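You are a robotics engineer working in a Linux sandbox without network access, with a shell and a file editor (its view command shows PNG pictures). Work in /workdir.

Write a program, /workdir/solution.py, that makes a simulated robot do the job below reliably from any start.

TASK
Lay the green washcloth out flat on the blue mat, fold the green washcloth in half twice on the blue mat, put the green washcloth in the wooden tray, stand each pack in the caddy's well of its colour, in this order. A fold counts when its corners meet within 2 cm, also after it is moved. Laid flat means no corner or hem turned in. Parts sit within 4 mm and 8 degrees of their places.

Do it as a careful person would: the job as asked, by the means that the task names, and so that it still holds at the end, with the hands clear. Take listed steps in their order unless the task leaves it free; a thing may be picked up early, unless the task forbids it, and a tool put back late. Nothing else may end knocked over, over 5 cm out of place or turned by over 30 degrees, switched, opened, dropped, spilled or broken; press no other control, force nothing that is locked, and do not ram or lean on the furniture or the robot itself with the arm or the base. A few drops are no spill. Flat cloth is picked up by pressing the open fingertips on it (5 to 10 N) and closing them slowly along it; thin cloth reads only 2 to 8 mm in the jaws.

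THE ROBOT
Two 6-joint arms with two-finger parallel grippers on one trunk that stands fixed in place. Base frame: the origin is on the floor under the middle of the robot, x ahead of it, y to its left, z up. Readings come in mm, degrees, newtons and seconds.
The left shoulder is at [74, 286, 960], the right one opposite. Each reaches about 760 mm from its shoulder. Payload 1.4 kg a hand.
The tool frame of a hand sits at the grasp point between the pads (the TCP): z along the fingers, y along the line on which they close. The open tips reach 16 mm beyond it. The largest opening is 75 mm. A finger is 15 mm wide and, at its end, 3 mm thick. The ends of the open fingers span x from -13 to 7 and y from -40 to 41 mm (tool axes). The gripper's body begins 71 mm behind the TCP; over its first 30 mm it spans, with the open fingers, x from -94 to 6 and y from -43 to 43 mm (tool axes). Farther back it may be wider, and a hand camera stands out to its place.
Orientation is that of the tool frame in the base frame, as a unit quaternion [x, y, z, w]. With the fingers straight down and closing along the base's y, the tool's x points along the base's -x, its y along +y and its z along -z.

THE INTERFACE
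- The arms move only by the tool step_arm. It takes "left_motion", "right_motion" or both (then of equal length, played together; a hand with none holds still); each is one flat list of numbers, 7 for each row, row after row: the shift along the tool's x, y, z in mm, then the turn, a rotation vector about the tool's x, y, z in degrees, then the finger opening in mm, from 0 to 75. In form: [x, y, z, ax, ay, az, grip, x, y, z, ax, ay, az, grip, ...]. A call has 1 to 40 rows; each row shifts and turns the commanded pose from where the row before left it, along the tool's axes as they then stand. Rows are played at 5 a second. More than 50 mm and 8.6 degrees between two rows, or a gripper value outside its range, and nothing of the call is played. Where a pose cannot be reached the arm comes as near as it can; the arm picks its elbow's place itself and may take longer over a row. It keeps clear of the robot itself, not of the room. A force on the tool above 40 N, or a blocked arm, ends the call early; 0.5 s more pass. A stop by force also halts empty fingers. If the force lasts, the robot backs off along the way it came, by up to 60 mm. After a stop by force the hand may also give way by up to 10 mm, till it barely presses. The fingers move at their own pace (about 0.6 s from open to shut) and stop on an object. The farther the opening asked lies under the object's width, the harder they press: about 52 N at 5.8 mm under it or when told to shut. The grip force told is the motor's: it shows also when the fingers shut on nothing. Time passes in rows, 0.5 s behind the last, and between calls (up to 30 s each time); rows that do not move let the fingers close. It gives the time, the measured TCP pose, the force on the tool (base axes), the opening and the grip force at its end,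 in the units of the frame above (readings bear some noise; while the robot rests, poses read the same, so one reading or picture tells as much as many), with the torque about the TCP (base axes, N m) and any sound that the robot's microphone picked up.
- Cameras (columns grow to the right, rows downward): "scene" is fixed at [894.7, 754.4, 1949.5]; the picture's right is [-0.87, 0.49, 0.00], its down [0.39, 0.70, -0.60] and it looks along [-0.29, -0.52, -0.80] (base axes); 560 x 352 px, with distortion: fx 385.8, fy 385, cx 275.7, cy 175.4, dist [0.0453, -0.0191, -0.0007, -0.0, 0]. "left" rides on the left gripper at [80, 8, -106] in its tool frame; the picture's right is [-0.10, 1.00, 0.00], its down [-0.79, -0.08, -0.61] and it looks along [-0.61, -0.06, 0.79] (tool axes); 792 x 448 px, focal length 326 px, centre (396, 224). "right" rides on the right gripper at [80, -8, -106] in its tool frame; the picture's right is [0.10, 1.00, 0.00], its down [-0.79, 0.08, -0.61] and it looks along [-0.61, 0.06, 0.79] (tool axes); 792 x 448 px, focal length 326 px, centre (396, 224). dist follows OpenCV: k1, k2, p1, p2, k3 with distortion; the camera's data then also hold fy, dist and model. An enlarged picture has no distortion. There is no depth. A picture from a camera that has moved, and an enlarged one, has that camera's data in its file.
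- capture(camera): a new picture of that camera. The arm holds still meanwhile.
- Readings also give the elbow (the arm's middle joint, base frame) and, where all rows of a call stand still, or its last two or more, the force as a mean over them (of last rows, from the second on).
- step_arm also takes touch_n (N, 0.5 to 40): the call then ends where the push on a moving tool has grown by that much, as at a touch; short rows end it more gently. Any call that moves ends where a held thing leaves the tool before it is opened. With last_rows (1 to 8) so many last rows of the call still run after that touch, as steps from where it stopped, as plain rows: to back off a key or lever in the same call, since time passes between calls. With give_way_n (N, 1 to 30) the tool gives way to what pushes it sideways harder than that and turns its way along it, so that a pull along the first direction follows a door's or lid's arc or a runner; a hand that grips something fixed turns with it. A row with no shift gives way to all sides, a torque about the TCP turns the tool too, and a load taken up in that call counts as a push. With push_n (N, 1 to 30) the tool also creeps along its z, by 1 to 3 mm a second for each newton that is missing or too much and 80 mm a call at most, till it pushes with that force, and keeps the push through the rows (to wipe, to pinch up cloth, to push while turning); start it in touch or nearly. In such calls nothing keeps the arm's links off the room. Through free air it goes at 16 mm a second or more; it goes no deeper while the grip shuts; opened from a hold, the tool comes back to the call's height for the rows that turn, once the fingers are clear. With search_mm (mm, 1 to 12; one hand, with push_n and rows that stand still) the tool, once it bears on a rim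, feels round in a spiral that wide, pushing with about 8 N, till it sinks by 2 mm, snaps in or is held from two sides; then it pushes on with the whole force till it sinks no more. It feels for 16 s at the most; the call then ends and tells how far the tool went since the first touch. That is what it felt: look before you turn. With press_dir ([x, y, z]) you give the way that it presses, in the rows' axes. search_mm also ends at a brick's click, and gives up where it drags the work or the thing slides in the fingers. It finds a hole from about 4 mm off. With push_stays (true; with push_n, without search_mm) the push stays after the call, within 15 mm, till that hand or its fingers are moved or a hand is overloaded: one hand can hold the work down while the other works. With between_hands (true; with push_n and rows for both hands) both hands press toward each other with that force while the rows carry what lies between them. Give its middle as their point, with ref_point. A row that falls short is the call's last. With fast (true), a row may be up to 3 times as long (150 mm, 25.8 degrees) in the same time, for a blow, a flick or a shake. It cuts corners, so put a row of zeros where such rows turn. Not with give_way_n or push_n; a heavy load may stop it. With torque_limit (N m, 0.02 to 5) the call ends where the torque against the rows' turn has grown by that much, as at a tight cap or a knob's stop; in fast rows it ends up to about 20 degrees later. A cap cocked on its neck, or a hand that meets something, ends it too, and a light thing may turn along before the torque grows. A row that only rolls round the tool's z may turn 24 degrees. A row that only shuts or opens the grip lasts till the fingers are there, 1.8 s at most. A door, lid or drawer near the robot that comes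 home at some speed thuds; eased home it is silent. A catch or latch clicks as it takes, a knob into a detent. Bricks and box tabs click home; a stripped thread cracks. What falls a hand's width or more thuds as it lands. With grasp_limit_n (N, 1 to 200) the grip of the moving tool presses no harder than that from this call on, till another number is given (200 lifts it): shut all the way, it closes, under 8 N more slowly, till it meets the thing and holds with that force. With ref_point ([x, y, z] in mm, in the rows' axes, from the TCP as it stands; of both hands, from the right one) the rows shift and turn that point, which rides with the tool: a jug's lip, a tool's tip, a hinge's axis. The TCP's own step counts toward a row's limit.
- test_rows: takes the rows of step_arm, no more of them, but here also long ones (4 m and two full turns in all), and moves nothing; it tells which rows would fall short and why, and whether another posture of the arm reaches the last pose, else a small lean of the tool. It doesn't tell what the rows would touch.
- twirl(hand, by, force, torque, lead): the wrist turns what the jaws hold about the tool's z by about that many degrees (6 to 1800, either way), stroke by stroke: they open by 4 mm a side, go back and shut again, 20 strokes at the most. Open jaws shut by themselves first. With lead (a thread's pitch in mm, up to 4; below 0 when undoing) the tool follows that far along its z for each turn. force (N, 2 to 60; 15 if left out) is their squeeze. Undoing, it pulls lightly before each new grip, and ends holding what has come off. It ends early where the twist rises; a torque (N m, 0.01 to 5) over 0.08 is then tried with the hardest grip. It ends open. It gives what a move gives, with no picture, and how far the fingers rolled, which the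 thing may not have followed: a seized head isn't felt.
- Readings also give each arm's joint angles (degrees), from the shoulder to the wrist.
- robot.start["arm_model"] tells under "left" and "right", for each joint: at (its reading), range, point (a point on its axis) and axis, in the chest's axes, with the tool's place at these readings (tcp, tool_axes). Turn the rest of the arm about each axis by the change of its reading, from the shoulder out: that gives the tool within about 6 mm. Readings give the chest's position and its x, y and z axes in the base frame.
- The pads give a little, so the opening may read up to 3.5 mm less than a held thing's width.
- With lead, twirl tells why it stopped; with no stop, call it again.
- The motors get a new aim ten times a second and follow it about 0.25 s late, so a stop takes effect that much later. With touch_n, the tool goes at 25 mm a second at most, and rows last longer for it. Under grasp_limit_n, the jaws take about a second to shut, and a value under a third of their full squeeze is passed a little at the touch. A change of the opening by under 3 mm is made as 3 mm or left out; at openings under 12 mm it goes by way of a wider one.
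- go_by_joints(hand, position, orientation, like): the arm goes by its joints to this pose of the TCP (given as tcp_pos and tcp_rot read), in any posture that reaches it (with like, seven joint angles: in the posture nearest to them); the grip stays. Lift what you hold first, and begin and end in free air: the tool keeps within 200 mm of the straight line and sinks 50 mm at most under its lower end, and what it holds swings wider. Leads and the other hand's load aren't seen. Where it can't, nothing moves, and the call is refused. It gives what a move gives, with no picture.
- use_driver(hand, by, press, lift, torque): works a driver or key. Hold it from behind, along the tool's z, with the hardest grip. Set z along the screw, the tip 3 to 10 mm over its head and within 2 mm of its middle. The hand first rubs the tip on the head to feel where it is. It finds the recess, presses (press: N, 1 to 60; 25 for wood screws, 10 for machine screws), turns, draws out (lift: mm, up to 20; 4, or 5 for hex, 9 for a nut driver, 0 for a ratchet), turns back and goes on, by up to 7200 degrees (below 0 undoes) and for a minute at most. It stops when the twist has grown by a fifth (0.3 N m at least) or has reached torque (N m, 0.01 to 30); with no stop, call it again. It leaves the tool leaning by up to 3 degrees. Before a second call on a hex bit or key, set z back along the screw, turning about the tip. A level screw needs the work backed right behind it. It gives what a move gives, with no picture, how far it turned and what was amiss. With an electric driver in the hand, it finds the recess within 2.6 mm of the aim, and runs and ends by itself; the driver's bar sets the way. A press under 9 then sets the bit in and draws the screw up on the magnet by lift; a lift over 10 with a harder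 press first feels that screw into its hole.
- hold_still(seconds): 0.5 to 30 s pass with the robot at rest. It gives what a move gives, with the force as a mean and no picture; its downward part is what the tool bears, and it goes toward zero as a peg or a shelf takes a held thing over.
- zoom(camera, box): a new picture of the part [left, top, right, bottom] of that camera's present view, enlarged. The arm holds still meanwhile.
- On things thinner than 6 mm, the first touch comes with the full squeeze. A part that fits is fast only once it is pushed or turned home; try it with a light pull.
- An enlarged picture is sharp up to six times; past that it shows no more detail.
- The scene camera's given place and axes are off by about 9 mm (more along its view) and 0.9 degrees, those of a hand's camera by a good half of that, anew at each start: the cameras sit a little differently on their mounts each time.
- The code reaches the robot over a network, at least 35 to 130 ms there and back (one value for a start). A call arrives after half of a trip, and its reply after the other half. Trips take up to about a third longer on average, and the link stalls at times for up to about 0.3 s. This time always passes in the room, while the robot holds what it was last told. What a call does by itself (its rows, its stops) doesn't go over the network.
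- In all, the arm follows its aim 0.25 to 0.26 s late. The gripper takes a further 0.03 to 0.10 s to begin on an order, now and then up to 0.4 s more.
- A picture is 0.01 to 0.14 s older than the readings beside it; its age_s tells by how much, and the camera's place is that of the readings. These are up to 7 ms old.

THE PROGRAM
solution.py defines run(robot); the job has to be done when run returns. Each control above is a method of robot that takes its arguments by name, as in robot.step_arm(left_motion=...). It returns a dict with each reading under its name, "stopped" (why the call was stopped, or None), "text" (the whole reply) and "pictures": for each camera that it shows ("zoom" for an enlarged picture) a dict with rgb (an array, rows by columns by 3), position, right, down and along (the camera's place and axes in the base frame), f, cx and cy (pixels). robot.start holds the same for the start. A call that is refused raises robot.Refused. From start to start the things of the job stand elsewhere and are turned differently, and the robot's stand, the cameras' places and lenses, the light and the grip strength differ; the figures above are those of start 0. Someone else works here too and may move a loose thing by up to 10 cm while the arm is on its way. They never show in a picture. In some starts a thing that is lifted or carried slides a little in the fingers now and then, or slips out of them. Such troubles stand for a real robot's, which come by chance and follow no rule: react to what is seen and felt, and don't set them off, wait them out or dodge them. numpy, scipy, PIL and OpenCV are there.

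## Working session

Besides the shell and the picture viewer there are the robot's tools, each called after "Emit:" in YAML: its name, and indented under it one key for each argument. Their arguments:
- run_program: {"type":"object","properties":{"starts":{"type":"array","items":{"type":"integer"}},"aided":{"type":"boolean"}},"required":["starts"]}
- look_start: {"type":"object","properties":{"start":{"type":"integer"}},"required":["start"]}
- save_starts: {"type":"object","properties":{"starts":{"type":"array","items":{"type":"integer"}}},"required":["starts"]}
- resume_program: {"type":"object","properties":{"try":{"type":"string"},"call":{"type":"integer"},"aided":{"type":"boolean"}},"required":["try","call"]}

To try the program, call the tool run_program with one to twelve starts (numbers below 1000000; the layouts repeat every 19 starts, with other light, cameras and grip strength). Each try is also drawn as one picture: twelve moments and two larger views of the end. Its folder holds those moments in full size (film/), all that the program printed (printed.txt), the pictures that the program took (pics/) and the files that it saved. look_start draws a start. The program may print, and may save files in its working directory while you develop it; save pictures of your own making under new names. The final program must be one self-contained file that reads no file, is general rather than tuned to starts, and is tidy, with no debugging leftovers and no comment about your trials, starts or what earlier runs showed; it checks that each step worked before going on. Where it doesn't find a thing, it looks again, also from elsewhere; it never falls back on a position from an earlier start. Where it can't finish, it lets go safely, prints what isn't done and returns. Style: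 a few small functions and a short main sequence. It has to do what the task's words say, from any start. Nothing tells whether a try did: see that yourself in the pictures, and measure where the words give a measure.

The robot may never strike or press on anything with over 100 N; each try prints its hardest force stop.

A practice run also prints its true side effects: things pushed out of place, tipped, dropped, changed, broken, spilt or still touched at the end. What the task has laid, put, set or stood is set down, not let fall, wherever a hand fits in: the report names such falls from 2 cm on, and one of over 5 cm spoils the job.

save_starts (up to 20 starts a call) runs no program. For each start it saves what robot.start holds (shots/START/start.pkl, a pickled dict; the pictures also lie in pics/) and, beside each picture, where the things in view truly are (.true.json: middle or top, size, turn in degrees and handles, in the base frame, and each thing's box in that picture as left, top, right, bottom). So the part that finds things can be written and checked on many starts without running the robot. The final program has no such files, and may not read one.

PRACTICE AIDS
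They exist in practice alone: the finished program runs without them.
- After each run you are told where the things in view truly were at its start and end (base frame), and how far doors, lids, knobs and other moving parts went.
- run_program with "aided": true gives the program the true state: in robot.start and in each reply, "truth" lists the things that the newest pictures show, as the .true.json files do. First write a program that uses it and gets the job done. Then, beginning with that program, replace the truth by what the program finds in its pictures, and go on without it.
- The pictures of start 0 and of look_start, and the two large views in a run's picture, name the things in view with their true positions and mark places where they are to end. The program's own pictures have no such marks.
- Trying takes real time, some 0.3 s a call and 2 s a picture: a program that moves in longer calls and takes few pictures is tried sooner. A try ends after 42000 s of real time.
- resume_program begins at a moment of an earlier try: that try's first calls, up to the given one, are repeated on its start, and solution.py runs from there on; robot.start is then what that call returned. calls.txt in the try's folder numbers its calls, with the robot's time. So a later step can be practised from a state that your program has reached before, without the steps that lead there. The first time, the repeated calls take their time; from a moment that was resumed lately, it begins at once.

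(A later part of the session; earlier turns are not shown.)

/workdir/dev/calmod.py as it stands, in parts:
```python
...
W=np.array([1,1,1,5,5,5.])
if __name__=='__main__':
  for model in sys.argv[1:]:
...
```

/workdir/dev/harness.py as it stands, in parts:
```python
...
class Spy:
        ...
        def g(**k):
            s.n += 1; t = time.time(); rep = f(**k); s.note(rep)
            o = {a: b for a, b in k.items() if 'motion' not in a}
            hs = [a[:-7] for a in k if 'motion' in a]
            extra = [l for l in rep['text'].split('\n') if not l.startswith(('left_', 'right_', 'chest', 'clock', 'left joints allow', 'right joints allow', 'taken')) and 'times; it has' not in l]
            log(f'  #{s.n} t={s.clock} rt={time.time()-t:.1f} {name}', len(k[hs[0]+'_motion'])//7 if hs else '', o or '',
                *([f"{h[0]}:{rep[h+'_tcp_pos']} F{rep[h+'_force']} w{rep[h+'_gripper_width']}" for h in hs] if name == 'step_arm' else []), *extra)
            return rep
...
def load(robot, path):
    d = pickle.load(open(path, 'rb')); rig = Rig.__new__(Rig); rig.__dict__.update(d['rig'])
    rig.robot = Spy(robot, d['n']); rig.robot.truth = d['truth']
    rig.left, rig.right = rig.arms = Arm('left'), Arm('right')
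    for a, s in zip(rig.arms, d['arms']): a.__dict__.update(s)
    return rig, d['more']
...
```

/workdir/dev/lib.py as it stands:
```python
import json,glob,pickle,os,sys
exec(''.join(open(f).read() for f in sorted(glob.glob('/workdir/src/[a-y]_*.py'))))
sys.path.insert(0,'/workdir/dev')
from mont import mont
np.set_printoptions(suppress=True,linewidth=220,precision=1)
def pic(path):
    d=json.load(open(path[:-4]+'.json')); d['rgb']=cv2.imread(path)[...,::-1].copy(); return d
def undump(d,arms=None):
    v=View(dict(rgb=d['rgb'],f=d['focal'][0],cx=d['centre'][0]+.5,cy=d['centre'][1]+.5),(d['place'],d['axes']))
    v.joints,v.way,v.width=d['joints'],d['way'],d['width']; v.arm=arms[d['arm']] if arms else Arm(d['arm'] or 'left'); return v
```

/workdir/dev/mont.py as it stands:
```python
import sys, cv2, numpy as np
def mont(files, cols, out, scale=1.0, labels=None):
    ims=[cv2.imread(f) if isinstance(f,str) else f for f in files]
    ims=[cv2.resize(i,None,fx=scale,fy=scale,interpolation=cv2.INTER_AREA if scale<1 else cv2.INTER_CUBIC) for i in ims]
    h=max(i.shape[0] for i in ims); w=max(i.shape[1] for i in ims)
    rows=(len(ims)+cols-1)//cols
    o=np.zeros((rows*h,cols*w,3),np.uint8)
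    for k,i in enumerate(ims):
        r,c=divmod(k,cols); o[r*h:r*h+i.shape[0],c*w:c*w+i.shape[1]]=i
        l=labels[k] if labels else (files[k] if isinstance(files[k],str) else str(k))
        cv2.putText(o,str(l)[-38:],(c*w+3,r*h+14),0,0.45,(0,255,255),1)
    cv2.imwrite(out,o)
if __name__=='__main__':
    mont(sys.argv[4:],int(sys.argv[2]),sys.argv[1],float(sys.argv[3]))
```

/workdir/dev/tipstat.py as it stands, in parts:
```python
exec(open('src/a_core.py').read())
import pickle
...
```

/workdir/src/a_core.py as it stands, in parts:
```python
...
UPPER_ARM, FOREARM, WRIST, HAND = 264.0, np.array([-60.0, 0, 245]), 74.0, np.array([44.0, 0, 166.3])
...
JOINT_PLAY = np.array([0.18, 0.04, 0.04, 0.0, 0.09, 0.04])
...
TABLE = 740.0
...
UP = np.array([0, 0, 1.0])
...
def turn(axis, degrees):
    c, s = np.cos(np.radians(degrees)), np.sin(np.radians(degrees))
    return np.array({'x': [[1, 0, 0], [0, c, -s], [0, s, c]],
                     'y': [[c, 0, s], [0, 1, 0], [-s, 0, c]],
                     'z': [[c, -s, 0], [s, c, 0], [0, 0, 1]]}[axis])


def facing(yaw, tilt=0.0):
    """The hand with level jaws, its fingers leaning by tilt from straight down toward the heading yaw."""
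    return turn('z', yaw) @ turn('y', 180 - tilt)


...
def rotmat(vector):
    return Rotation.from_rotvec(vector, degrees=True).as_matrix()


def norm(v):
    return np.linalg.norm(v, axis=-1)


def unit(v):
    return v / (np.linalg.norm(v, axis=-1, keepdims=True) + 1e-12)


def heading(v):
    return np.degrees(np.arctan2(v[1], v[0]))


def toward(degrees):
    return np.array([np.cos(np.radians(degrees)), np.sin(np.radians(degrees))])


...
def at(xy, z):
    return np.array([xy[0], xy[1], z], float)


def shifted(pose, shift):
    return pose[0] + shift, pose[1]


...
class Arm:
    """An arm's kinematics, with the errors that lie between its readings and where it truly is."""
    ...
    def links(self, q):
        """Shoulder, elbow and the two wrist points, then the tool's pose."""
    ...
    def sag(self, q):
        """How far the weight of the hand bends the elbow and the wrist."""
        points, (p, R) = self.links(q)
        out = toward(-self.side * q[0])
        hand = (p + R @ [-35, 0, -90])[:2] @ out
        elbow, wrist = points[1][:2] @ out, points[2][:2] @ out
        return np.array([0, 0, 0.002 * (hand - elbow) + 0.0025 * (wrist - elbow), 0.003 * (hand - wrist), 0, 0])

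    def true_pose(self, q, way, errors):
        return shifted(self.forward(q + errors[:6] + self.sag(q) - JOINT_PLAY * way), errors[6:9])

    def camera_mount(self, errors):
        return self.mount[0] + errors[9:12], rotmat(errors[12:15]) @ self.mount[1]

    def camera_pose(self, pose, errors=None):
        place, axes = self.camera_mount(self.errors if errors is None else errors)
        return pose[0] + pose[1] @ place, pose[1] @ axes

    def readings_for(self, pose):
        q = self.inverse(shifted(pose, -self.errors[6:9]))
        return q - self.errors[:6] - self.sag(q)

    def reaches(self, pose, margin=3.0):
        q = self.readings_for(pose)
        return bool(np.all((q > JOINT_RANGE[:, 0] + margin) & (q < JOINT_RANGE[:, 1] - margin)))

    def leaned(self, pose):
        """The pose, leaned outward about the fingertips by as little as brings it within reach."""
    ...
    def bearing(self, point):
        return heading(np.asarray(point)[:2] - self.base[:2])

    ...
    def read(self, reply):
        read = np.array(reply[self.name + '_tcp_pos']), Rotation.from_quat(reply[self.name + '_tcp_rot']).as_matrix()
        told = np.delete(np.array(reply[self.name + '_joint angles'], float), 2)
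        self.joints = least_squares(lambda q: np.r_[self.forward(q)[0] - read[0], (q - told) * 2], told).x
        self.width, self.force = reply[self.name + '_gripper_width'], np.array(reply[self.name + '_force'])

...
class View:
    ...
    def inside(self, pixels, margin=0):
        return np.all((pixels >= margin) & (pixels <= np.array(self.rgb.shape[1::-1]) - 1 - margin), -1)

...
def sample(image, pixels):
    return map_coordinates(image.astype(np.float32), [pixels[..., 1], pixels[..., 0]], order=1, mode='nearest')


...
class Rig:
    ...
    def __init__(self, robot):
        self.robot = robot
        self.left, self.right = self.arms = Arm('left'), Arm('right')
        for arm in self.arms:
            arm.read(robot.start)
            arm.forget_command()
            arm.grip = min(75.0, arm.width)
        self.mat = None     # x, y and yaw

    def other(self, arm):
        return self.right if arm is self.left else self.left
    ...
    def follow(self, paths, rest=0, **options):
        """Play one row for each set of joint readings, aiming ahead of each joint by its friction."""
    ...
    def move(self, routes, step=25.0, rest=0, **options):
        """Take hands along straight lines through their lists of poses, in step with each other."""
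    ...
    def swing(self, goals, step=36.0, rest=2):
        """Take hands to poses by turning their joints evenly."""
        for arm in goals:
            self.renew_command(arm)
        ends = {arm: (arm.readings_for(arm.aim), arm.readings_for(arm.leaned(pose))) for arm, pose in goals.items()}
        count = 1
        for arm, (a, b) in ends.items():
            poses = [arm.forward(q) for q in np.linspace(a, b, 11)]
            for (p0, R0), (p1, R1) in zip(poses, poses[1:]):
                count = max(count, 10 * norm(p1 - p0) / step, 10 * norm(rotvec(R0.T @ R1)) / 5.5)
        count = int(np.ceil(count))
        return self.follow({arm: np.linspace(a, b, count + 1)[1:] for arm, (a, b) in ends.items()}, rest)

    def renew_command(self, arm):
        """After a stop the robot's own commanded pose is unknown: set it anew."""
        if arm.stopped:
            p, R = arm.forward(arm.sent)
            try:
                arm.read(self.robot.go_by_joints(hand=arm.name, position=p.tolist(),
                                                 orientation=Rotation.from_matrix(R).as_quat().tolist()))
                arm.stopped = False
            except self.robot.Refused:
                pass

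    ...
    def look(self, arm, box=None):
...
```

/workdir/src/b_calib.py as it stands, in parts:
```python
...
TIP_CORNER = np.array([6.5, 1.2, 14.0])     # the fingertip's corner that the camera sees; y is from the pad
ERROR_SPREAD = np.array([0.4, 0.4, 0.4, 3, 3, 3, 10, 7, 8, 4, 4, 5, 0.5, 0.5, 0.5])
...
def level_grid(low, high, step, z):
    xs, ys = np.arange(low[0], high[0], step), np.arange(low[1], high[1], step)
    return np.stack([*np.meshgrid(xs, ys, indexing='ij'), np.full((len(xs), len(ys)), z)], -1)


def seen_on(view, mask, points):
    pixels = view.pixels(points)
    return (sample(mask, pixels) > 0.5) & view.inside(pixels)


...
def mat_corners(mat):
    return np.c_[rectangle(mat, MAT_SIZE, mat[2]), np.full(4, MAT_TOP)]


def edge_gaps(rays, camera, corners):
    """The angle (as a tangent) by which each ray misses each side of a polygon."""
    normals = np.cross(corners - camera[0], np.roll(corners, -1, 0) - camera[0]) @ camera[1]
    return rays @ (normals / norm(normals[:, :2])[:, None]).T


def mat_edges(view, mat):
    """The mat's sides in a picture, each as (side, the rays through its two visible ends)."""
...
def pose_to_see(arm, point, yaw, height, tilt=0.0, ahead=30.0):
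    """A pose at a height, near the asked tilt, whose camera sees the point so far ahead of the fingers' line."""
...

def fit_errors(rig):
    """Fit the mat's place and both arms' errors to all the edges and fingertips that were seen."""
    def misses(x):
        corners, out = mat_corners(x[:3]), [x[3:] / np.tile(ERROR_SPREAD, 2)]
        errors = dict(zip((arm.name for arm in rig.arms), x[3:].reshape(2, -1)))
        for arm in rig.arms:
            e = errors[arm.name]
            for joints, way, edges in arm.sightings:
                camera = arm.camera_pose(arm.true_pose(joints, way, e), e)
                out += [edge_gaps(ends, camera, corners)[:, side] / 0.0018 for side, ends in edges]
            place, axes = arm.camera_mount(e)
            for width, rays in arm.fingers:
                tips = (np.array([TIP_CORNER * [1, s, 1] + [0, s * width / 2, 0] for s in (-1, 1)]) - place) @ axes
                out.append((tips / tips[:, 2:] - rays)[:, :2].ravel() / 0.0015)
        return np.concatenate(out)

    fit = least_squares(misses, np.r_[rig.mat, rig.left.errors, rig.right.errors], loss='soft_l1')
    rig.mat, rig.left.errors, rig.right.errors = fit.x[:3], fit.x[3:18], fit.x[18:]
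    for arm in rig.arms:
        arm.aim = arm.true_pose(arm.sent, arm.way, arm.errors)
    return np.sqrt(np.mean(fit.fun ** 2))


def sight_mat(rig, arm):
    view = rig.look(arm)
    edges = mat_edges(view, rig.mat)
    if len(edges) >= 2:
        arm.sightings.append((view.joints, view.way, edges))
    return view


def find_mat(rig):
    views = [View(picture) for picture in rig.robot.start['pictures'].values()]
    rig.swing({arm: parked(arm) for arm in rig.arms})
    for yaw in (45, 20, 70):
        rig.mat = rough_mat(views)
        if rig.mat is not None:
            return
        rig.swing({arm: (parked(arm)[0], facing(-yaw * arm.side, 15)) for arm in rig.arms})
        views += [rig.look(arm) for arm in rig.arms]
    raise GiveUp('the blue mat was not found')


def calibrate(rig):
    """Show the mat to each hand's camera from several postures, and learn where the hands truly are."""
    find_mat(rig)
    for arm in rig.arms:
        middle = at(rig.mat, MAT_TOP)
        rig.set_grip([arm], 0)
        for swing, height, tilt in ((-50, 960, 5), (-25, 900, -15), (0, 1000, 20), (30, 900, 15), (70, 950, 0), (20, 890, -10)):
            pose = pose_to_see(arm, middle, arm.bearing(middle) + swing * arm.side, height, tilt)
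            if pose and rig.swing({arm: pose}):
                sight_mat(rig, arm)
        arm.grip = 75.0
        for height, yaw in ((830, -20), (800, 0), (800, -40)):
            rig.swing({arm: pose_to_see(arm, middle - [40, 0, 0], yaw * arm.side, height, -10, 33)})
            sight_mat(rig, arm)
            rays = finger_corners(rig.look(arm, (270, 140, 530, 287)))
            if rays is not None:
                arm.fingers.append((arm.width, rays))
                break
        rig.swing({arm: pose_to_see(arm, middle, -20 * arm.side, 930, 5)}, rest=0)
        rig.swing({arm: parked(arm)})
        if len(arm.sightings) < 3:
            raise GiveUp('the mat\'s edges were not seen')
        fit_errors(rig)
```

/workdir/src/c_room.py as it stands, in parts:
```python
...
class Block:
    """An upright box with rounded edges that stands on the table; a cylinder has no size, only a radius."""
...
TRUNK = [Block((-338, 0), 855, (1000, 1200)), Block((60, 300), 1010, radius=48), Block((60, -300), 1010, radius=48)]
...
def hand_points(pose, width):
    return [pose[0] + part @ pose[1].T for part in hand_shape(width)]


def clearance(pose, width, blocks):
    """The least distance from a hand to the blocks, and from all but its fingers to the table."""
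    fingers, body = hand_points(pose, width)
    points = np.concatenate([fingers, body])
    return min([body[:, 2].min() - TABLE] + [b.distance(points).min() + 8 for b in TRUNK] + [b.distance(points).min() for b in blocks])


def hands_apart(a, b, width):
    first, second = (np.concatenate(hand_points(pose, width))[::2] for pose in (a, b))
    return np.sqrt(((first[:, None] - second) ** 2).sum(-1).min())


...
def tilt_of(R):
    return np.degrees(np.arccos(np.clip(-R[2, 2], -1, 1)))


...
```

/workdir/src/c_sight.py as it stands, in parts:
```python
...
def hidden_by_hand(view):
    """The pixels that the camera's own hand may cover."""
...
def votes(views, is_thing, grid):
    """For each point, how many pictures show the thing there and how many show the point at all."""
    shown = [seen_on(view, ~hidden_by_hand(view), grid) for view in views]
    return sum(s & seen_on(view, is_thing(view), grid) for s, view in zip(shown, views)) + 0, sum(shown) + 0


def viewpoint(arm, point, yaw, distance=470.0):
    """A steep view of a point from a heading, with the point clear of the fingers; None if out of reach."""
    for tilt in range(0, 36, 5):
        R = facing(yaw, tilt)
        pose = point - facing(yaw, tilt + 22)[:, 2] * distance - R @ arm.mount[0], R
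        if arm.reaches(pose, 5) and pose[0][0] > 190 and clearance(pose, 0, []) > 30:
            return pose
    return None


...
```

```bash
cd /workdir
python3 - <<'E'
import re
s=open('src/c_room.py').read()
old=s[s.index('def clearance('):s.index('def hands_apart')]
new='''def clearance(pose, width, blocks):
    """The least distance from a hand to the blocks, and from all but its fingers to the table; none near the trunk."""
    fingers, body = hand_points(pose, width)
    points = np.concatenate([fingers, body])
    needed = np.where((points - pose[0]) @ pose[1][:, 0] > 10, 6, 26)      # the camera may come closer
    if any((block.distance(points) < needed).any() for block in TRUNK):
        return -100.0
    return min([body[:, 2].min() - TABLE] + [block.distance(points).min() for block in blocks])


'''
s=s.replace(old,new)
open('src/c_room.py','w').write(s)

s=open('src/a_core.py').read()
old=s[s.index("        count = int(np.ceil(count))\n"):s.index("    def renew_command")]
new='''        paths = {}
        for arm, (a, b) in ends.items():
            path = np.linspace(a, b, int(np.ceil(count)) + 1)
            poses = [arm.true_pose(q, 0, arm.errors) for q in path]
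            floors = np.linspace(poses[0][0][2], poses[-1][0][2], len(poses))
            paths[arm] = [q if pose[0][2] > floor - 1 else arm.readings_for(arm.leaned((at(pose[0], floor), pose[1])))
                          for q, pose, floor in zip(path, poses, floors)][1:]
        return self.follow(paths, rest)

'''
s=s.replace(old,new).replace('"""Take hands to poses by turning their joints evenly."""','"""Take hands to poses by turning their joints evenly, without dipping on the way."""')
s=s.replace("        self.mat = None     # x, y and yaw\n","        self.mat = None     # x, y and yaw\n        self.wall = None\n")
open('src/a_core.py','w').write(s)

s=open('src/c_sight.py').read()
old=s[s.index('def viewpoint('):]
new='''def find_wall(rig, views):
    """The wall on the robot's right stands where the table's wood ends."""
    grid = level_grid(rig.mat[:2] + [-120, -900], rig.mat[:2] + [260, -200], 4.0, TABLE)
    wood, shown = votes(views, is_wood, grid)
    gain = np.cumsum((wood - 0.4 * shown).sum(0)[::-1])
    rig.wall = Block([0, grid[0, ::-1, 1][gain.argmax()] - 1000], 3000, (4000, 2000))


def viewpoint(rig, arm, point, yaw, distance):
    """A steep view of a point from a heading, with the point clear of the fingers; None if out of reach."""
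    for tilt, nearer in itertools.product((0, 5, -5, 10, -10, 15, -15, 20, -20, 25, 30, 35), (1, 0.88)):
        R = facing(yaw, tilt)
        pose = point - facing(yaw, tilt + 22)[:, 2] * distance * nearer - R @ arm.mount[0], R
        if (arm.reaches(pose, 5) and pose[0][0] > 190 and pose[0][2] > 900 and arm.side * pose[0][1] > -60
                and clearance(pose, 0, [rig.wall]) > 40):
            return pose
    return None


def viewpoints(rig, arm, point, count, distance):
    """Views of a point from headings that lie far apart, the nearest to the hand first."""
    found = [viewpoint(rig, arm, point, arm.bearing(point) + off, distance) for off in range(-75, 76, 15)]
    found = [pose for pose in found if pose]
    found = [pose for pose in found if tilt_of(pose[1]) < min(tilt_of(R) for _, R in found) + 16]
    picks = np.linspace(0, len(found) - 1, count) if count > 1 else [(len(found) - 1) / 2]
    found = [found[k] for k in np.unique(np.round(picks).astype(int))] if found else []
    turns = [norm(arm.readings_for(pose) - arm.joints) for pose in found]
    return found[::-1] if turns and turns[-1] < turns[0] else found


def survey(rig, arm, point, count=2, distance=470.0):
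    views, arm.grip = [], 0.0
    for pose in viewpoints(rig, arm, point, count, distance):
        rig.swing({arm: pose})
        views.append(rig.look(arm))
    return views


def climb(score, start, steps, rounds=4):
    """The parameters near the start that score best, by ever finer grids; score takes rows of parameters."""
    pattern = np.array(list(itertools.product((0, -1, 1, -2, 2), repeat=len(start))))
    best, steps = np.array(start, float), np.array(steps, float)
    for _ in range(rounds):
        scores = score(best + pattern * steps)
        best, steps = best + pattern[scores.argmax()] * steps, steps / 2
    return best, scores.max()


'''
s=s.replace(old,new)
open('src/c_sight.py','w').write(s)

s=open('src/b_calib.py').read()
s=s.replace('''            rig.swing({arm: pose_to_see(arm, middle - [40, 0, 0], yaw * arm.side, height, -10, 33)})
            sight_mat(rig, arm)
''','''            poses = [pose_to_see(arm, middle + [-x, y * arm.side, 0], yaw * arm.side, height, -10, 33)
                     for x, y in ((40, 0), (60, 50), (80, 90))]
            if not any(poses) or not rig.swing({arm: next(filter(None, poses))}):
                continue
            sight_mat(rig, arm)
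''')
s=s.replace('''        rig.swing({arm: pose_to_see(arm, middle, -20 * arm.side, 930, 5)}, rest=0)
''','''        rig.move({arm: [shifted(arm.aim, UP * max(0, 920 - arm.aim[0][2]))]}, 36)
''')
s=s.replace('''    view = rig.look(arm)
    edges = mat_edges(view, rig.mat)
    if len(edges) >= 2:
        arm.sightings.append((view.joints, view.way, edges))
    return view
''','''    view = rig.look(arm)
    edges = mat_edges(view, rig.mat)
    if len(edges) >= 2:
        arm.sightings.append((view.joints, view.way, edges))
    return view
''')
s=s.replace('''    find_mat(rig)
    for arm in rig.arms:
        middle''','''    find_mat(rig)
    views = []
    for arm in rig.arms:
        middle''').replace('''            if pose and rig.swing({arm: pose}):
                sight_mat(rig, arm)
''','''            if pose and rig.swing({arm: pose}):
                views.append(sight_mat(rig, arm))
''').replace('''        fit_errors(rig)
''','''        fit_errors(rig)
    for view in views:
        view.place, view.axes = view.arm.camera_pose(view.arm.true_pose(view.joints, view.way, view.arm.errors))
    return views
''')
open('src/b_calib.py','w').write(s)
E
cat > src/g_packsight.py <<'E'
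# ---------------------------------------------------------------- seeing the packs and their wells

WHITE = np.array([150.0, 170, 185])
CADDY_TOP, WELL_FLOOR = TABLE + 30, TABLE + 4


def tint(rgb):
    return rgb / (rgb.mean(-1, keepdims=True) + 1) - WHITE / WHITE.mean()


class Pack:
    """A round pack: a body up to its shoulder, then a narrower cap. It stands or lies with its foot at foot."""

    def __init__(self, name, rgb, diameter, height, cap, shoulder):
        self.name, self.tint = name, tint(np.array(rgb, float))
        self.radius, self.height, self.cap, self.shoulder = diameter / 2, height, cap / 2, shoulder
        self.foot = self.axis = self.well = None

    @property
    def stands(self):
        return self.foot is not None and self.axis[2] > 0.98

    @property
    def seated(self):
        return self.stands and self.foot[2] < CADDY_TOP - 15 and norm(self.foot[:2] - self.well) < 8

    def blocks(self):
        if self.foot is None:
            return []
        if self.stands:
            return [Block(self.foot, self.foot[2] + self.shoulder + 4, radius=self.radius),
                    Block(self.foot, self.foot[2] + self.height, radius=self.cap)]
        middle = self.foot + self.axis * self.height / 2
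        return [Block(middle, max(self.foot[2], 2 * middle[2] - self.foot[2]) + self.radius,
                      (self.height, 2 * self.radius), heading(self.axis))]

    def likeness(self, tints):
        """About 1 for the pack's own colour, falling toward 0 for paler and for other colours."""
        along = tints @ unit(self.tint)
        across = np.sqrt(np.maximum((tints ** 2).sum(-1) - along ** 2, 0))
        return np.clip((along - 2 * np.maximum(across - 0.06 * np.abs(along), 0)) / norm(self.tint), 0, 0.8) / 0.8

    def outline(self, feet, axes, eye, out):
        """For rows of poses: points on the coloured parts of the outline seen from the eye, moved outward."""
        feet, axes = feet[:, None], axes[:, None]
        level = ((eye - feet) * axes).sum(-1, keepdims=True)
        front = eye - feet - level * axes
        distance, front = norm(front)[..., None], unit(front)
        body = [*np.linspace(5, 0.26 * self.height, 3), 0.7 * self.height, self.shoulder - 1]
        heights = np.array(body + [self.height - 8, self.height - 3])[:, None]
        radii = np.array([self.radius] * 5 + [self.cap] * 2)[:, None]
        tangent, arc = np.arccos(np.minimum(radii / distance, 1)), np.radians([-60, -30, 0, 30, 60])[:, None]
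        parts = ((heights, radii, tangent), (heights, radii, -tangent),
                 (0.7 - out, self.radius - 0.7, arc + np.pi * (level < 0)),
                 (self.height - 0.4 + out, self.cap - 0.4, arc + np.pi * (level > self.height)))
        return np.concatenate([feet + axes * height + (radius + out) * (front * np.cos(angle) + np.cross(axes, front) * np.sin(angle))
                               for height, radius, angle in parts], 1)


def all_packs():
    return [Pack('yellow', (165, 164, 74), 40, 110, 30, 87), Pack('teal', (50, 135, 148), 35, 100, 25, 78),
            Pack('purple', (98, 79, 166), 31, 105, 21, 82), Pack('orange', (147, 111, 75), 45, 55, 40, 44),
            Pack('green', (66, 118, 80), 26, 70, 16, 52), Pack('red', (129, 51, 57), 38, 85, 28, 65)]


def prepare(view):
    if not hasattr(view, 'tints'):
        view.tints = tint(cv2.GaussianBlur(view.rgb.astype(np.float32), (0, 0), 0.7)).astype(np.float32)
        view.free, view.likeness = ~hidden_by_hand(view), {}
    return view


def likeness_at(view, pack, points):
    """How much the picture looks like the pack at the points, and which of the points it shows."""
    if pack.name not in prepare(view).likeness:
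        view.likeness[pack.name] = pack.likeness(view.tints)
    pixels = view.pixels(points)
    return sample(view.likeness[pack.name], pixels), view.inside(pixels, 1) & (sample(view.free, pixels) > 0.5)


def outline_match(views, pack, feet, axes, width):
    """For rows of poses: how well the pack's colour ends at their outline, from 0 to 1."""
    total, count = 0, 0
    for view in views:
        inner, shown = likeness_at(view, pack, pack.outline(feet, axes, view.place, -width))
        outer, shown_too = likeness_at(view, pack, pack.outline(feet, axes, view.place, width))
        total, count = total + ((inner - outer) * (shown & shown_too)).sum(1), count + (shown & shown_too).sum(1)
    return total / (count + 6)


def fit_standing(views, pack, foot, step=3.0):
    """The place near the foot, at its height, where the standing pack fits the pictures best, and how well."""
    place = foot[:2]
    for width, steps in ((3.5, step), (1.6, 0.8)):
        place, match = climb(lambda x: outline_match(views, pack, np.c_[x, np.full(len(x), foot[2])], UP[None], width),
                             place, [steps] * 2, 3)
    return at(place, foot[2]), UP, match


def fit_lying(views, pack, foot, axis):
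    def poses(x):
        axes = np.c_[toward(x[:, 2]).T, np.zeros(len(x))]
        return np.c_[x[:, :2], np.full(len(x), foot[2])] - axes * pack.height / 2, axes

    best = [*(foot + axis * pack.height / 2)[:2], heading(axis)]
    for width, steps in ((3.5, (3, 3, 6)), (1.6, (0.8, 0.8, 1.5))):
        best, match = climb(lambda x: outline_match(views, pack, *poses(x), width), best, steps, 3)
    feet, axes = poses(best[None])
    return feet[0], axes[0], match


def find_pack(views, pack, low, high):
    """Where the pack stands or lies within an area, as (foot, axis, match)."""
    poses = [(UP, TABLE), (UP, CADDY_TOP)]
    poses += [(at(toward(yaw), 0), floor + pack.radius) for yaw in range(0, 360, 20) for floor in (TABLE, CADDY_TOP)]
    rough, caps = [], {}
    for axis, z in poses:
        cap = axis * (pack.height - 6)
        if z + cap[2] not in caps:
            grid = level_grid(low, high, 5.0, z + cap[2]).reshape(-1, 3)
            seen = sum(like * shown for like, shown in (likeness_at(view, pack, grid) for view in views))
            caps[z + cap[2]] = grid[np.argsort(-seen)[:min(900, (seen > 0.5).sum())]]
        feet = caps[z + cap[2]] - cap
        if len(feet):
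            matches = outline_match(views, pack, feet, axis[None], 5.0)
            rough.append((matches.max(), feet[matches.argmax()], axis))
    fits = [fit_standing(views, pack, foot) for _, foot, axis in rough if axis[2]]
    fits += [fit_lying(views, pack, foot, axis) for _, foot, axis in sorted(rough, key=lambda r: -r[0])[:3] if not axis[2]]
    return max(fits, key=lambda fit: fit[2] + 0.05 * (fit[0][2] == TABLE), default=(None, None, 0.0))


def ring_match(views, pack, centres, width=3.2):
    """For rows of places on the caddy's top: the summed evidence of the pack's ring there, and the points seen."""
    round_ = toward(np.arange(0, 360, 12)).T
    total, count = 0, 0
    for view in views:
        tints, shown = [], True
        for out in (0, width, -width):
            flat = centres[:, None] + round_ * (pack.radius + 3.1 + out)
            pixels = view.pixels(np.concatenate([flat, np.full(flat.shape[:2] + (1,), CADDY_TOP)], -1))
            tints.append(np.stack([sample(prepare(view).tints[..., k], pixels) for k in range(3)], -1))
            shown = shown & view.inside(pixels, 1) & (sample(view.free, pixels) > 0.5)
        ridge = np.minimum(pack.likeness(tints[0] - tints[1]), np.maximum((tints[0] - tints[2]) @ pack.tint, 0) * 5)
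        total, count = total + (ridge * shown).sum(1), count + shown.sum(1)
    return total, count


def fit_well(views, pack, place, step=1.5):
    def score(x):
        total, count = ring_match(views, pack, x)
        return total / (count + 6)

    return climb(score, place, [step] * 2)


def find_well(views, pack, low, high):
    """The middle of the ring of the pack's colour; each picture gives its own, and those that agree count."""
    grid, found = level_grid(low, high, 2.0, CADDY_TOP), []
    kernel = np.zeros((41, 41), np.float32)
    for out, weight in ((0, 2), (4, -1), (-4, -1)):
        for x, y in toward(np.arange(0, 360, 3)).T * (pack.radius + 3.1 + out) / 2:
            kernel[int(round(20 + x)), int(round(20 + y))] += weight
    for view in views:
        pixels = view.pixels(grid)
        strength = sample(prepare(view).tints @ unit(pack.tint), pixels)
        ridge = np.clip(cv2.morphologyEx(strength, cv2.MORPH_TOPHAT, np.ones((5, 5))), 0, 0.2)
        response = cv2.filter2D(ridge * seen_on(view, view.free, grid), -1, kernel)
        peaks = np.argwhere(response == cv2.dilate(response, np.ones((15, 15))))
        peaks = sorted(map(tuple, peaks), key=lambda peak: -response[peak])[:4]
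        found.append(max((fit_well([view], pack, grid[peak][:2], 0.7) for peak in peaks), key=lambda fit: fit[1]))
    places, matches = map(np.array, zip(*found))
    weights = (norm(places[:, None] - places) < 12) * (matches > 0.08) * matches
    best = weights[weights.sum(1).argmax()]
    return (best @ places / best.sum(), best.max()) if best.any() else (None, 0.0)


E
cat > /tmp/v.py <<'E'
exec(open('dev/lib.py').read())
import time
names=['baby shampoo bottle', 'hair rinse bottle', 'curl spray can', 'hair butter jar', 'scalp oil bottle', 'hair foam bottle']
for s in (0,1,3,6,11,12):
    d=pickle.load(open(f'runs/019_start{s}/data.pkl','rb')); T=d['D']['packs']['truth']; m=d['mat']
    A={n:Arm(n) for n in ('left','right')}
    for n in A: A[n].errors=d['errors'][n]
    V=[undump(v,A) for v in d['D']['packs']['views']]
    lo,hi=m[:2]+[-250,-560],m[:2]+[300,50]; cad=np.array(T['white hair wash caddy']['centre'][:2])+d['off']
    for n,p in zip(names,all_packs()):
        t0=time.time(); f,a,k=find_pack(V[:4],p,lo,hi); t1=time.time(); w,kw=find_well(V,p,lo,hi)
        tr=np.array(T[n]['centre'][:2])+d['off']
        each=[fit_standing([v],p,f) for v in V]
        print(s,p.name,f[:2]-tr,f[2],a[2],round(k,2),'| well',w-cad,round(kw,2),'t %.1f %.1f'%(t1-t0,time.time()-t1),' '.join('%.0f,%.0f(%.1f)'%(*(e[0][:2]-tr),e[2]) for e in each))
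E
python3 /tmp/v.py
```

```text
0 yellow [-0.9  2.1] 740.0 1.0 0.38 | well [37.5 62. ] 0.42 t 1.4 0.4 -1,3(0.5) 1,1(0.4) 1,-4(0.4) -1,-4(0.5) -1,2(0.0) -1,2(0.0)
0 teal [-4.1  0.5] 740.0 1.0 0.38 | well [38.3 -2.1] 0.28 t 0.6 0.3 -5,2(0.4) -3,-0(0.4) 2,-4(0.4) -1,-10(0.3) -0,-6(0.5) -7,3(0.5)
0 purple [-0.9 -0.8] 740.0 1.0 0.48 | well [ 38.3 -64.4] 0.34 t 0.6 0.3 -3,1(0.5) -0,-0(0.5) 1,-2(0.5) 0,-3(0.5) 0,-2(0.6) -2,-4(0.5)
0 orange [-0.1 -4.5] 740.0 1.0 0.26 | well [-29.9  62. ] 0.64 t 1.4 0.4 -1,4(0.4) 1,-1(0.3) 0,-5(0.3) -1,-7(0.3) -3,-6(0.5) -0,-5(0.0)
0 green [-1.8 -1.3] 740.0 1.0 0.53 | well [-29.2  -2.3] 0.24 t 0.4 0.4 -3,0(0.5) -1,-1(0.4) 1,-3(0.5) -1,-4(0.6) -2,-1(0.0) 0,-5(0.5)
0 red [-1.9 -0.6] 740.0 1.0 0.5 | well [-29.5 -65.2] 0.59 t 0.7 0.4 -3,1(0.5) -1,0(0.5) -0,-2(0.5) -1,-4(0.6) -2,-2(0.6) -0,2(0.5)
1 yellow [ 2.1 -2.2] 740.0 1.0 0.47 | well [40.4 60.7] 0.5 t 1.5 0.4 1,-2(0.4) 2,-2(0.4) 3,-3(0.4) 3,-4(0.4) 2,-4(0.5) 1,-2(0.4)
1 teal [ 4.6 -3. ] 740.0 1.0 0.41 | well [40.3 -2.7] 0.3 t 1.4 0.4 3,-3(0.4) 2,-3(0.4) 6,-5(0.4) 8,-6(0.4) 5,-3(0.0) 5,-3(0.0)
1 purple [ 1.9 -2.9] 740.0 1.0 0.62 | well [ 40.  -66.2] 0.51 t 0.6 0.4 1,-2(0.5) 1,-3(0.5) 3,-3(0.6) 3,-3(0.6) 2,-3(0.0) 0,-3(0.5)
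1 orange [ 3.  -3.2] 740.0 1.0 0.37 | well [-26.6  60.5] 0.51 t 1.4 0.4 1,-2(0.3) 1,-2(0.3) 4,-4(0.3) 4,-6(0.3) 1,-4(0.4) 3,-3(0.0)
1 green [ 3.2 -2.3] 740.0 1.0 0.52 | well [-27.4  -3. ] 0.2 t 0.4 0.4 2,-2(0.5) 3,-2(0.5) 4,-3(0.4) 4,-4(0.5) 2,-4(0.4) 1,-2(0.5)
1 red [ 3.4 -4.4] 740.0 1.0 0.62 | well [-26.1 -67.1] 0.45 t 0.5 0.4 3,-4(0.0) 3,-3(0.5) 3,-4(0.6) 3,-6(0.5) 1,-5(0.5) 3,-4(0.0)
3 yellow [1.6 0.4] 740.0 1.0 0.38 | well [40.  60.2] 0.45 t 1.4 0.4 1,-6(0.5) -1,-0(0.5) 3,0(0.5) 4,-1(0.5) -2,-8(0.5) -5,-3(0.6)
3 teal [3.5 0.7] 740.0 1.0 0.42 | well [39.3 -4.4] 0.35 t 0.7 0.3 6,-4(0.7) 2,1(0.6) 7,-1(0.6) 8,-6(0.4) -2,-8(0.6) 4,1(0.0)
3 purple [3.9 0.5] 740.0 1.0 0.48 | well [ 38.5 -68.6] 0.57 t 0.6 0.4 4,-5(0.6) 3,1(0.6) 6,-1(0.6) 6,-3(0.6) -2,-4(0.5) -4,-3(0.5)
3 orange [ 5.6 -3.6] 740.0 1.0 0.44 | well [-28.3  60.4] 0.67 t 1.6 0.4 7,-6(0.1) 6,-4(0.0) 7,-3(0.5) 5,-4(0.4) 6,-4(0.0) 6,-4(0.0)
3 green [ 6.7 -5.2] 740.0 1.0 0.44 | well [-29.7  -4.6] 0.31 t 0.4 0.4 6,-6(0.6) 3,-0(0.6) 7,-2(0.5) 7,-6(0.5) 7,-5(0.0) 7,-5(0.0)
3 red [ 1.8 -0.1] 740.0 1.0 0.44 | well [-28.8 -67.8] 0.64 t 0.6 0.4 2,-8(0.6) 0,-0(0.6) 5,-1(0.5) 4,-2(0.6) 2,-0(0.0) -5,-1(0.4)
6 yellow [1.1 0.9] 740.0 1.0 0.56 | well [38.7 63.9] 0.53 t 1.5 0.4 1,1(0.6) 1,2(0.5) 2,-0(0.3) 2,-2(0.4) 1,1(0.0) 1,4(0.5)
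6 teal [0.2 0. ] 740.0 1.0 0.5 | well [39.7  0.5] 0.35 t 0.7 0.4 2,2(0.5) 2,1(0.5) 1,-1(0.5) 1,-3(0.5) -1,-1(0.6) 2,-2(0.6)
6 purple [0.9 0.6] 740.0 1.0 0.51 | well [ 40.  -61.5] 0.49 t 0.6 0.4 3,2(0.6) 3,2(0.5) 2,-2(0.6) 1,-5(0.6) -0,0(0.4) 1,1(0.0)
6 orange [ 0.7 -0.4] 740.0 1.0 0.29 | well [-28.8  63.7] 0.68 t 1.4 0.4 2,2(0.3) -0,1(0.3) 0,-1(0.3) 0,-3(0.3) -0,-4(0.4) 1,-1(0.4)
6 green [ 0.4 -4. ] 740.0 1.0 0.53 | well [-28.2   0. ] 0.28 t 0.4 0.4 0,-4(0.0) 0,-4(0.0) 1,-3(0.6) -0,-7(0.5) -3,-8(0.4) 0,-4(0.0)
6 red [0.6 1.7] 740.0 1.0 0.6 | well [-27.3 -63.3] 0.66 t 0.6 0.4 0,2(0.6) 0,2(0.6) 1,-1(0.6) -2,2(0.2) -0,-3(0.6) 1,2(0.0)
11 yellow [ 3.7 -1.4] 740.0 1.0 0.47 | well [41.5 62.4] 0.69 t 1.2 0.2 3,-4(0.5) 4,-1(0.5) 4,-1(0.5)
11 teal [ 3.2 -0.6] 740.0 1.0 0.47 | well [41.8 -1. ] 0.56 t 0.6 0.2 4,-3(0.4) 4,1(0.5) 2,-1(0.5)
11 purple [ 2.9 -1.5] 740.0 1.0 0.57 | well [ 41.7 -64.3] 0.66 t 0.5 0.2 3,-3(0.6) 4,-1(0.5) 3,-1(0.6)
11 orange [ 1.7 -3.4] 740.0 1.0 0.49 | well [-25.7  62.3] 0.73 t 1.0 0.2 2,-4(0.5) 2,-3(0.0) -0,-4(0.5)
11 green [ 3.9 -1.9] 740.0 1.0 0.48 | well [-25.7  -0.7] 0.34 t 0.3 0.2 4,-4(0.5) 6,-2(0.4) 3,-2(0.6)
11 red [ 2.1 -2. ] 740.0 1.0 0.51 | well [-25.6 -64.7] 0.7 t 0.5 0.2 3,-4(0.6) 3,1(0.4) 2,-2(0.5)
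12 yellow [-1.1 -3.2] 740.0 1.0 0.38 | well [37.7 62.4] 0.59 t 1.7 0.4 -3,-4(0.5) -1,-3(0.3) 0,-4(0.3) 0,-4(0.4) 1,-1(0.6) 2,-3(0.6)
12 teal [ 0.1 -2.8] 740.0 1.0 0.5 | well [38.3 -1.2] 0.37 t 0.6 0.4 -0,-1(0.5) 7,-4(0.4) 1,-4(0.5) 1,-6(0.6) -3,-5(0.4) 0,-3(0.0)
12 purple [-0.7 -2.6] 740.0 1.0 0.59 | well [ 38.2 -64.7] 0.51 t 0.8 0.4 -3,-3(0.6) -0,-3(0.5) 1,-4(0.5) 0,-5(0.6) -0,-1(0.7) 1,-2(0.6)
12 orange [ 0.5 -3.7] 740.0 1.0 0.4 | well [-29.3  61.5] 0.68 t 1.5 0.7 -0,-3(0.3) -0,-3(0.4) 0,-4(0.4) 1,-6(0.4) -0,-3(0.4) 0,-4(0.0)
12 green [-0.2 -4.3] 740.0 1.0 0.53 | well [-28.6  -2.2] 0.26 t 0.5 0.4 -1,-6(0.4) 0,-3(0.5) 1,-3(0.4) -0,-5(0.5) -0,-4(0.0) 2,-4(0.5)
12 red [-3.1 -1.8] 740.0 1.0 0.57 | well [-28.9 -66. ] 0.55 t 0.6 0.4 -6,-2(0.6) -3,-1(0.6) -1,-4(0.5) -7,-3(0.0) 0,-1(0.5) -3,-2(0.0)
```

```bash
cd /workdir && cat > /tmp/v.py <<'E'
exec(open('dev/lib.py').read())
names=['baby shampoo bottle', 'hair rinse bottle', 'curl spray can', 'hair butter jar', 'scalp oil bottle', 'hair foam bottle']
class Rg: pass
OUT={}
for s in (0,1,3,6,11,12):
    d=pickle.load(open(f'runs/019_start{s}/data.pkl','rb')); T=d['D']['packs']['truth']
    c=pickle.load(open(f'runs/019_start{s}/ck_cal.pkl','rb')); rig=Rg(); rig.mat=c['rig']['mat']
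    rig.left,rig.right=rig.arms=Arm('left'),Arm('right')
    for a,x in zip(rig.arms,c['arms']): a.__dict__.update(x)
    A={a.name:a for a in rig.arms}
    V=[undump(v,A) for v in d['D']['packs']['views']]
    P=all_packs(); lo,hi=rig.mat[:2]+[-250,-560],rig.mat[:2]+[300,50]
    for p in P: p.well=find_well(V,p,lo,hi)[0]
    def scatter():
        off=rig.mat[:2]-np.array(T['blue mat']['top'][:2]); E=[]; obs=[]
        for v in V:
            v.place,v.axes=v.arm.camera_pose(v.arm.true_pose(v.joints,v.way,v.arm.errors)); e=[]; o=[]
            for n,p in zip(names,P):
                tr=np.array(T[n]['centre'][:2])+off; f=fit_standing([v],p,at(tr,TABLE),4)
                if f[2]>.33: e.append(f[0][:2]-tr)
                w,k=fit_well([v],p,p.well,3)
                if k>.2: o.append((p.name,(at(w,CADDY_TOP)-v.place)@v.axes))
            E.append(np.median(e,0) if e else [np.nan]*2); obs.append(o)
        return np.array(E),obs
    e0,obs=scatter(); r0=fit_errors(rig); n0=len(rig.right.sightings)
    for v in V:
        ed=mat_edges(v,rig.mat)
        if len(ed)>=1: rig.right.sightings.append((v.joints,v.way,ed))
    r1=fit_errors(rig); e1,_=scatter()
    print(s,n0,len(rig.right.sightings),'rms %.2f %.2f'%(r0,r1),rig.right.errors); print('  ',e0.round().tolist()); print('  ',e1.round().tolist())
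    if s in(0,3):
        for v in V: print('    ',v.joints.round(),v.way.round())
        for j,w,_ in rig.right.sightings[:n0]: print('   c',j.round(),w.round())
E
python3 /tmp/v.py
```

```text
0 6 12 rms 1.37 1.79 [-0.2  0.3  0.1 -1.5  0.4  1.   3.8  3.7  5.9  3.9 -0.4 -4.9 -0.2 -0.4 -0.4]
   [[-3.0, 2.0], [-1.0, -0.0], [1.0, -3.0], [-1.0, -4.0], [-1.0, -4.0], [-1.0, -0.0]]
   [[1.0, 3.0], [2.0, 2.0], [4.0, 0.0], [2.0, -1.0], [2.0, 2.0], [2.0, 2.0]]
     [-43.  18.  76.  78.  66. -70.] [-1.  1. -1.  1. -1. -1.]
     [-23.  13.  75.  78.  84. -21.] [ 1. -1. -1.  1.  1.  1.]
     [-10.  15.  73.  78.  95.  21.] [ 1.  1. -1.  1.  1.  1.]
     [  9.  20.  73.  78. 113.  68.] [ 1.  1. -1. -1.  1.  1.]
     [  3.  50.  51.  62. 115.  54.] [-1.  1. -1. -1.  1. -1.]
     [-21.  53.  42.  70.  69. -53.] [-1.  1. -1.  1. -1. -1.]
   c [  2.  42.  50.  82.  76. -68.] [ 1.  1. -1.  1. -1. -1.]
   c [ 17.  45.  59.  66.  85. -29.] [ 1.  1.  1. -1.  1.  1.]
   c [ 23.  -8. 106.  60.  90.   1.] [ 1. -1.  1. -1.  1.  1.]
   c [31. 39. 69. 59. 99. 39.] [ 1.  1. -1. -1.  1.  1.]
   c [26. 48. 55. 67. 94. 24.] [-1.  1. -1.  1. -1. -1.]
   c [24. 56. 54. 63. 90.  4.] [-1.  1. -1. -1. -1. -1.]
1 6 11 rms 1.25 1.67 [ 0.3  0.9 -0.1 -4.1  0.6  3.5  1.7  1.1  9.4 -4.   4.4  2.5  0.1 -0.7 -0.4]
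   [[1.0, -2.0], [2.0, -2.0], [4.0, -4.0], [3.0, -4.0], [2.0, -4.0], [1.0, -2.0]]
   [[2.0, 1.0], [3.0, 1.0], [4.0, -1.0], [5.0, -1.0], [3.0, -1.0], [2.0, 0.0]]
3 6 12 rms 1.89 2.82 [ 0.1  1.   0.2 -7.   0.7 -0.4 -4.5  0.1 13.5 -2.9  4.4  4.3  0.1 -0.4 -0.1]
   [[4.0, -6.0], [2.0, -0.0], [6.0, -1.0], [5.0, -4.0], [-2.0, -8.0], [-5.0, -3.0]]
   [[7.0, -6.0], [4.0, 3.0], [8.0, 0.0], [6.0, -1.0], [-2.0, -3.0], [-3.0, -1.0]]
     [-26.   4.  90.  90.  61. -61.] [-1.  1. -1.  1. -1. -1.]
     [-11.  -3. 100.  64.  88. -33.] [ 1. -1. -1. -1.  1.  1.]
     [10.  2. 89. 81. 95. 24.] [ 1.  1. -1.  1.  1.  1.]
     [ 31.  10.  87.  81. 113.  75.] [ 1.  1. -1.  1.  1.  1.]
     [ 13.  49.  48.  76. 106.  54.] [-1.  1. -1. -1. -1. -1.]
     [ -9.  52.  45.  81.  65. -70.] [-1.  1. -1.  1. -1. -1.]
   c [  4.  42.  51.  83.  65. -81.] [ 1.  1. -1.  1. -1. -1.]
   c [ 32.  55.  40.  75.  85. -29.] [ 1.  1. -1. -1.  1.  1.]
   c [ 37.  -1. 100.  60.  90.   1.] [ 1. -1.  1. -1.  1.  1.]
   c [45. 47. 54. 66. 99. 38.] [ 1.  1. -1.  1.  1.  1.]
   c [42. 46. 61. 60. 97. 26.] [-1. -1.  1. -1. -1. -1.]
   c [41. 59. 49. 62. 94. 21.] [-1.  1. -1.  1. -1. -1.]
6 6 12 rms 1.49 1.71 [ 0.3  0.7 -0.6 -0.8  2.3  1.  -2.8  4.1  6.1 -5.3  8.2  3.5 -0.4 -0.5  0.1]
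   [[1.0, 2.0], [2.0, 2.0], [1.0, -1.0], [1.0, -4.0], [-1.0, -4.0], [2.0, -0.0]]
   [[2.0, 2.0], [3.0, 3.0], [3.0, 1.0], [3.0, -2.0], [3.0, 0.0], [3.0, -0.0]]
11 7 10 rms 1.18 1.67 [ 0.6  0.2 -0.2 -0.9  1.   1.6 -3.   0.4  1.4  3.7  0.4  2.4 -0.3 -0.3 -0.1]
   [[3.0, -4.0], [4.0, -1.0], [3.0, -2.0]]
   [[2.0, 0.0], [3.0, 3.0], [2.0, 2.0]]
12 6 11 rms 1.35 2.03 [ 0.1  0.7 -0.1  1.3  0.3  2.2 12.3  0.2  3.6  1.3 -1.3 -2.9 -0.1 -0.3 -0.1]
   [[-2.0, -3.0], [-0.0, -3.0], [1.0, -4.0], [0.0, -5.0], [-0.0, -1.0], [2.0, -3.0]]
   [[1.0, 1.0], [2.0, 1.0], [3.0, -0.0], [3.0, -2.0], [3.0, 2.0], [3.0, 0.0]]
```

```bash
cd /workdir && cat > dev/model1.py <<'E'
exec(open('dev/lib.py').read())
names=['baby shampoo bottle', 'hair rinse bottle', 'curl spray can', 'hair butter jar', 'scalp oil bottle', 'hair foam bottle']
OUT={}
for s in (0,1,3,6,11,12):
    d=pickle.load(open(f'runs/019_start{s}/data.pkl','rb')); T=d['D']['packs']['truth']
    c=pickle.load(open(f'runs/019_start{s}/ck_cal.pkl','rb')); mat=c['rig']['mat']
    A={n:Arm(n) for n in ('left','right')}
    for a,x in zip(A.values(),c['arms']): a.__dict__.update(x)
    V=[undump(v,A) for v in d['D']['packs']['views']]
    P=all_packs(); lo,hi=mat[:2]+[-250,-560],mat[:2]+[300,50]
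    for p in P: p.well=find_well(V,p,lo,hi)[0]
    tm=np.array(T['blue mat']['top'][:2]); off=mat[:2]-tm
    obs={n:[dict(q=j,way=w,edges=e,pts=[],rings=[]) for j,w,e in A[n].sightings] for n in A}
    for v in V:
        o=dict(q=v.joints,way=v.way,edges=mat_edges(v,mat),pts=[],rings=[])
        for k,(n,p) in enumerate(zip(names,P)):
            tr=np.array(T[n]['centre'][:2]); f=fit_standing([v],p,at(tr+off,TABLE),4)
            if f[2]>.4 and v.inside(v.pixels(np.array([f[0],f[0]+UP*p.height])),10).all():
                l=(f[0]+UP*p.height*.6-v.place)@v.axes; o['pts'].append((at(tr,TABLE+p.height*.6),l/l[2]))
            w,m=fit_well([v],p,p.well,3)
            if m>.25: l=(at(w,CADDY_TOP)-v.place)@v.axes; o['rings'].append((k,l/l[2]))
        obs['right'].append(o)
    for key in ('heap','tray','hover','dragged'):
        for v in d['D'].get(key,{'views':[]})['views']:
            v=undump(v,A); e=mat_edges(v,mat)
            if e: obs[v.arm.name].append(dict(q=v.joints,way=v.way,edges=e,pts=[],rings=[]))
    OUT[s]=dict(obs=obs,mat=tm,fingers={n:A[n].fingers for n in A},err={n:A[n].errors for n in A},wells=np.array([p.well-off for p in P]),ncal={n:len(A[n].sightings) for n in A})
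pickle.dump(OUT,open('dev/model_obs.pkl','wb'))
E
python3 dev/model1.py
cat > dev/model2.py <<'E'
exec(open('dev/lib.py').read())
D=pickle.load(open('dev/model_obs.pkl','rb'))
G=dict(gain=np.full(6,.02),play=np.full(6,.3),sag=np.full(5,.006),links=np.full(7,3.),tilt=np.full(2,.5),lens=np.array([.01,.005,.005]),axis=np.full(6,.5))
MID=np.array([10,35,70,70,90,0.])
def pose(a,q,way,e,g):
    q0=q; z=np.zeros
    pts,(p,R)=a.links(q); com=p+R@[-35,0,-90]; out=at(toward(-a.side*q[0]),0)
    sw=R@turn('z',a.side*q[5])[:,0]*-a.side; ro=R[:,2]*-a.side
    tq=lambda o,ax:np.cross(com-o,-UP)@ax
    k=g.get('sag',z(5)); lat=np.cross(UP,out)
    q=q+e[:6]+a.sag(q)-(JOINT_PLAY+g.get('play',0))*way+g.get('gain',0)*(q-MID)+np.r_[0,k[0]*.5*tq(pts[0],lat),k[1]*tq(pts[1],lat),k[2]*tq(pts[2],lat),k[3]*tq(pts[3],sw),k[4]*tq(pts[3],ro)]
    l=g.get('links',z(7)); t=g.get('tilt',z(2)); ax=g.get('axis',z(6))
    R=rotmat([t[0],t[1],0])@turn('z',-a.side*q[0]); P=a.base+R[:,0]*20
    for k,(ang,link) in enumerate(zip(q[1:4],(UP*(UPPER_ARM+l[0]),FOREARM+[l[1],0,l[2]],UP*(WRIST+l[3])))):
        R=R@rotmat([ax[2*k],0,ax[2*k+1]])@turn('y',ang); P=P+R@link
    R=R@turn('x',-a.side*(q[4]-90))@turn('z',-a.side*q[5])
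    return P+R@(HAND+l[4:7])+e[6:9],R
def fit(s,n,groups,show=False):
    d=D[s]; a=Arm(n); corners=mat_corners(np.r_[d['mat'],0]); sp=np.concatenate([ERROR_SPREAD]+[G[k] for k in groups])
    def res(x,parts=False):
        e=x[:15]; g={}; i=15
        for k in groups: g[k]=x[i:i+len(G[k])]; i+=len(G[k])
        W=x[i:].reshape(6,2)+d['wells']; out=[]; L=g.get('lens',np.zeros(3)); fix=lambda r:r*[1+L[0],1+L[0],1]+[L[1],L[2],0]
        for o in d['obs'][n]:
            cam=a.camera_pose(pose(a,o['q'],o['way'],e,g),e); r=[]
            r+=[edge_gaps(fix(ends),cam,corners)[:,side]/.0018 for side,ends in o['edges']]
            for P,ray in o['pts']: l=(P-cam[0])@cam[1]; r.append((l/l[2]-fix(ray))[:2]/.003)
            for k,ray in o['rings']: l=(at(W[k],CADDY_TOP)-cam[0])@cam[1]; r.append((l/l[2]-fix(ray))[:2]/.0025)
            out.append(np.concatenate(r))
        place,axes=a.camera_mount(e); f=[]
        for width,rays in d['fingers'][n]:
            tips=(np.array([TIP_CORNER*[1,s,1]+[0,s*width/2,0] for s in (-1,1)])-place)@axes; f.append((tips/tips[:,2:]-fix(rays))[:,:2].ravel()/.0015)
        if parts: return out,g
        return np.concatenate(out+f+[x[:i]/sp,x[i:]/5])
    x0=np.r_[d['err'][n],np.zeros(len(sp)-15+12)]
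    F=least_squares(res,x0,loss='soft_l1',x_scale=np.r_[sp,np.ones(12)],max_nfev=12); o,g=res(F.x,True)
    if show:
        with np.printoptions(precision=3): print(s,n,F.x[:6].round(1),g)
    return F.cost
if __name__=='__main__':
  for groups in ([],['gain'],['play'],['sag'],['links'],['tilt'],['lens'],['axis']):
    print(groups,np.round([fit(s,'right',groups) for s in D]),flush=True)
E
time python3 dev/model2.py
```

```text
[] [124. 126. 261. 143. 117. 157.]
['gain'] [ 95. 121. 221. 128.  91. 134.]
['play'] [123. 101. 247. 116. 108. 138.]
['sag'] [103. 112. 236. 123. 121. 139.]
['links'] [101. 115. 215. 123. 106. 141.]
['tilt'] [ 91.  94. 246. 112.  69.  78.]
['lens'] [121. 101. 250. 137. 110. 149.]
['axis'] [116. 116. 222. 119. 116. 127.]
real	1m23.221s
user	1m23.364s
sys	0m0.048s
```

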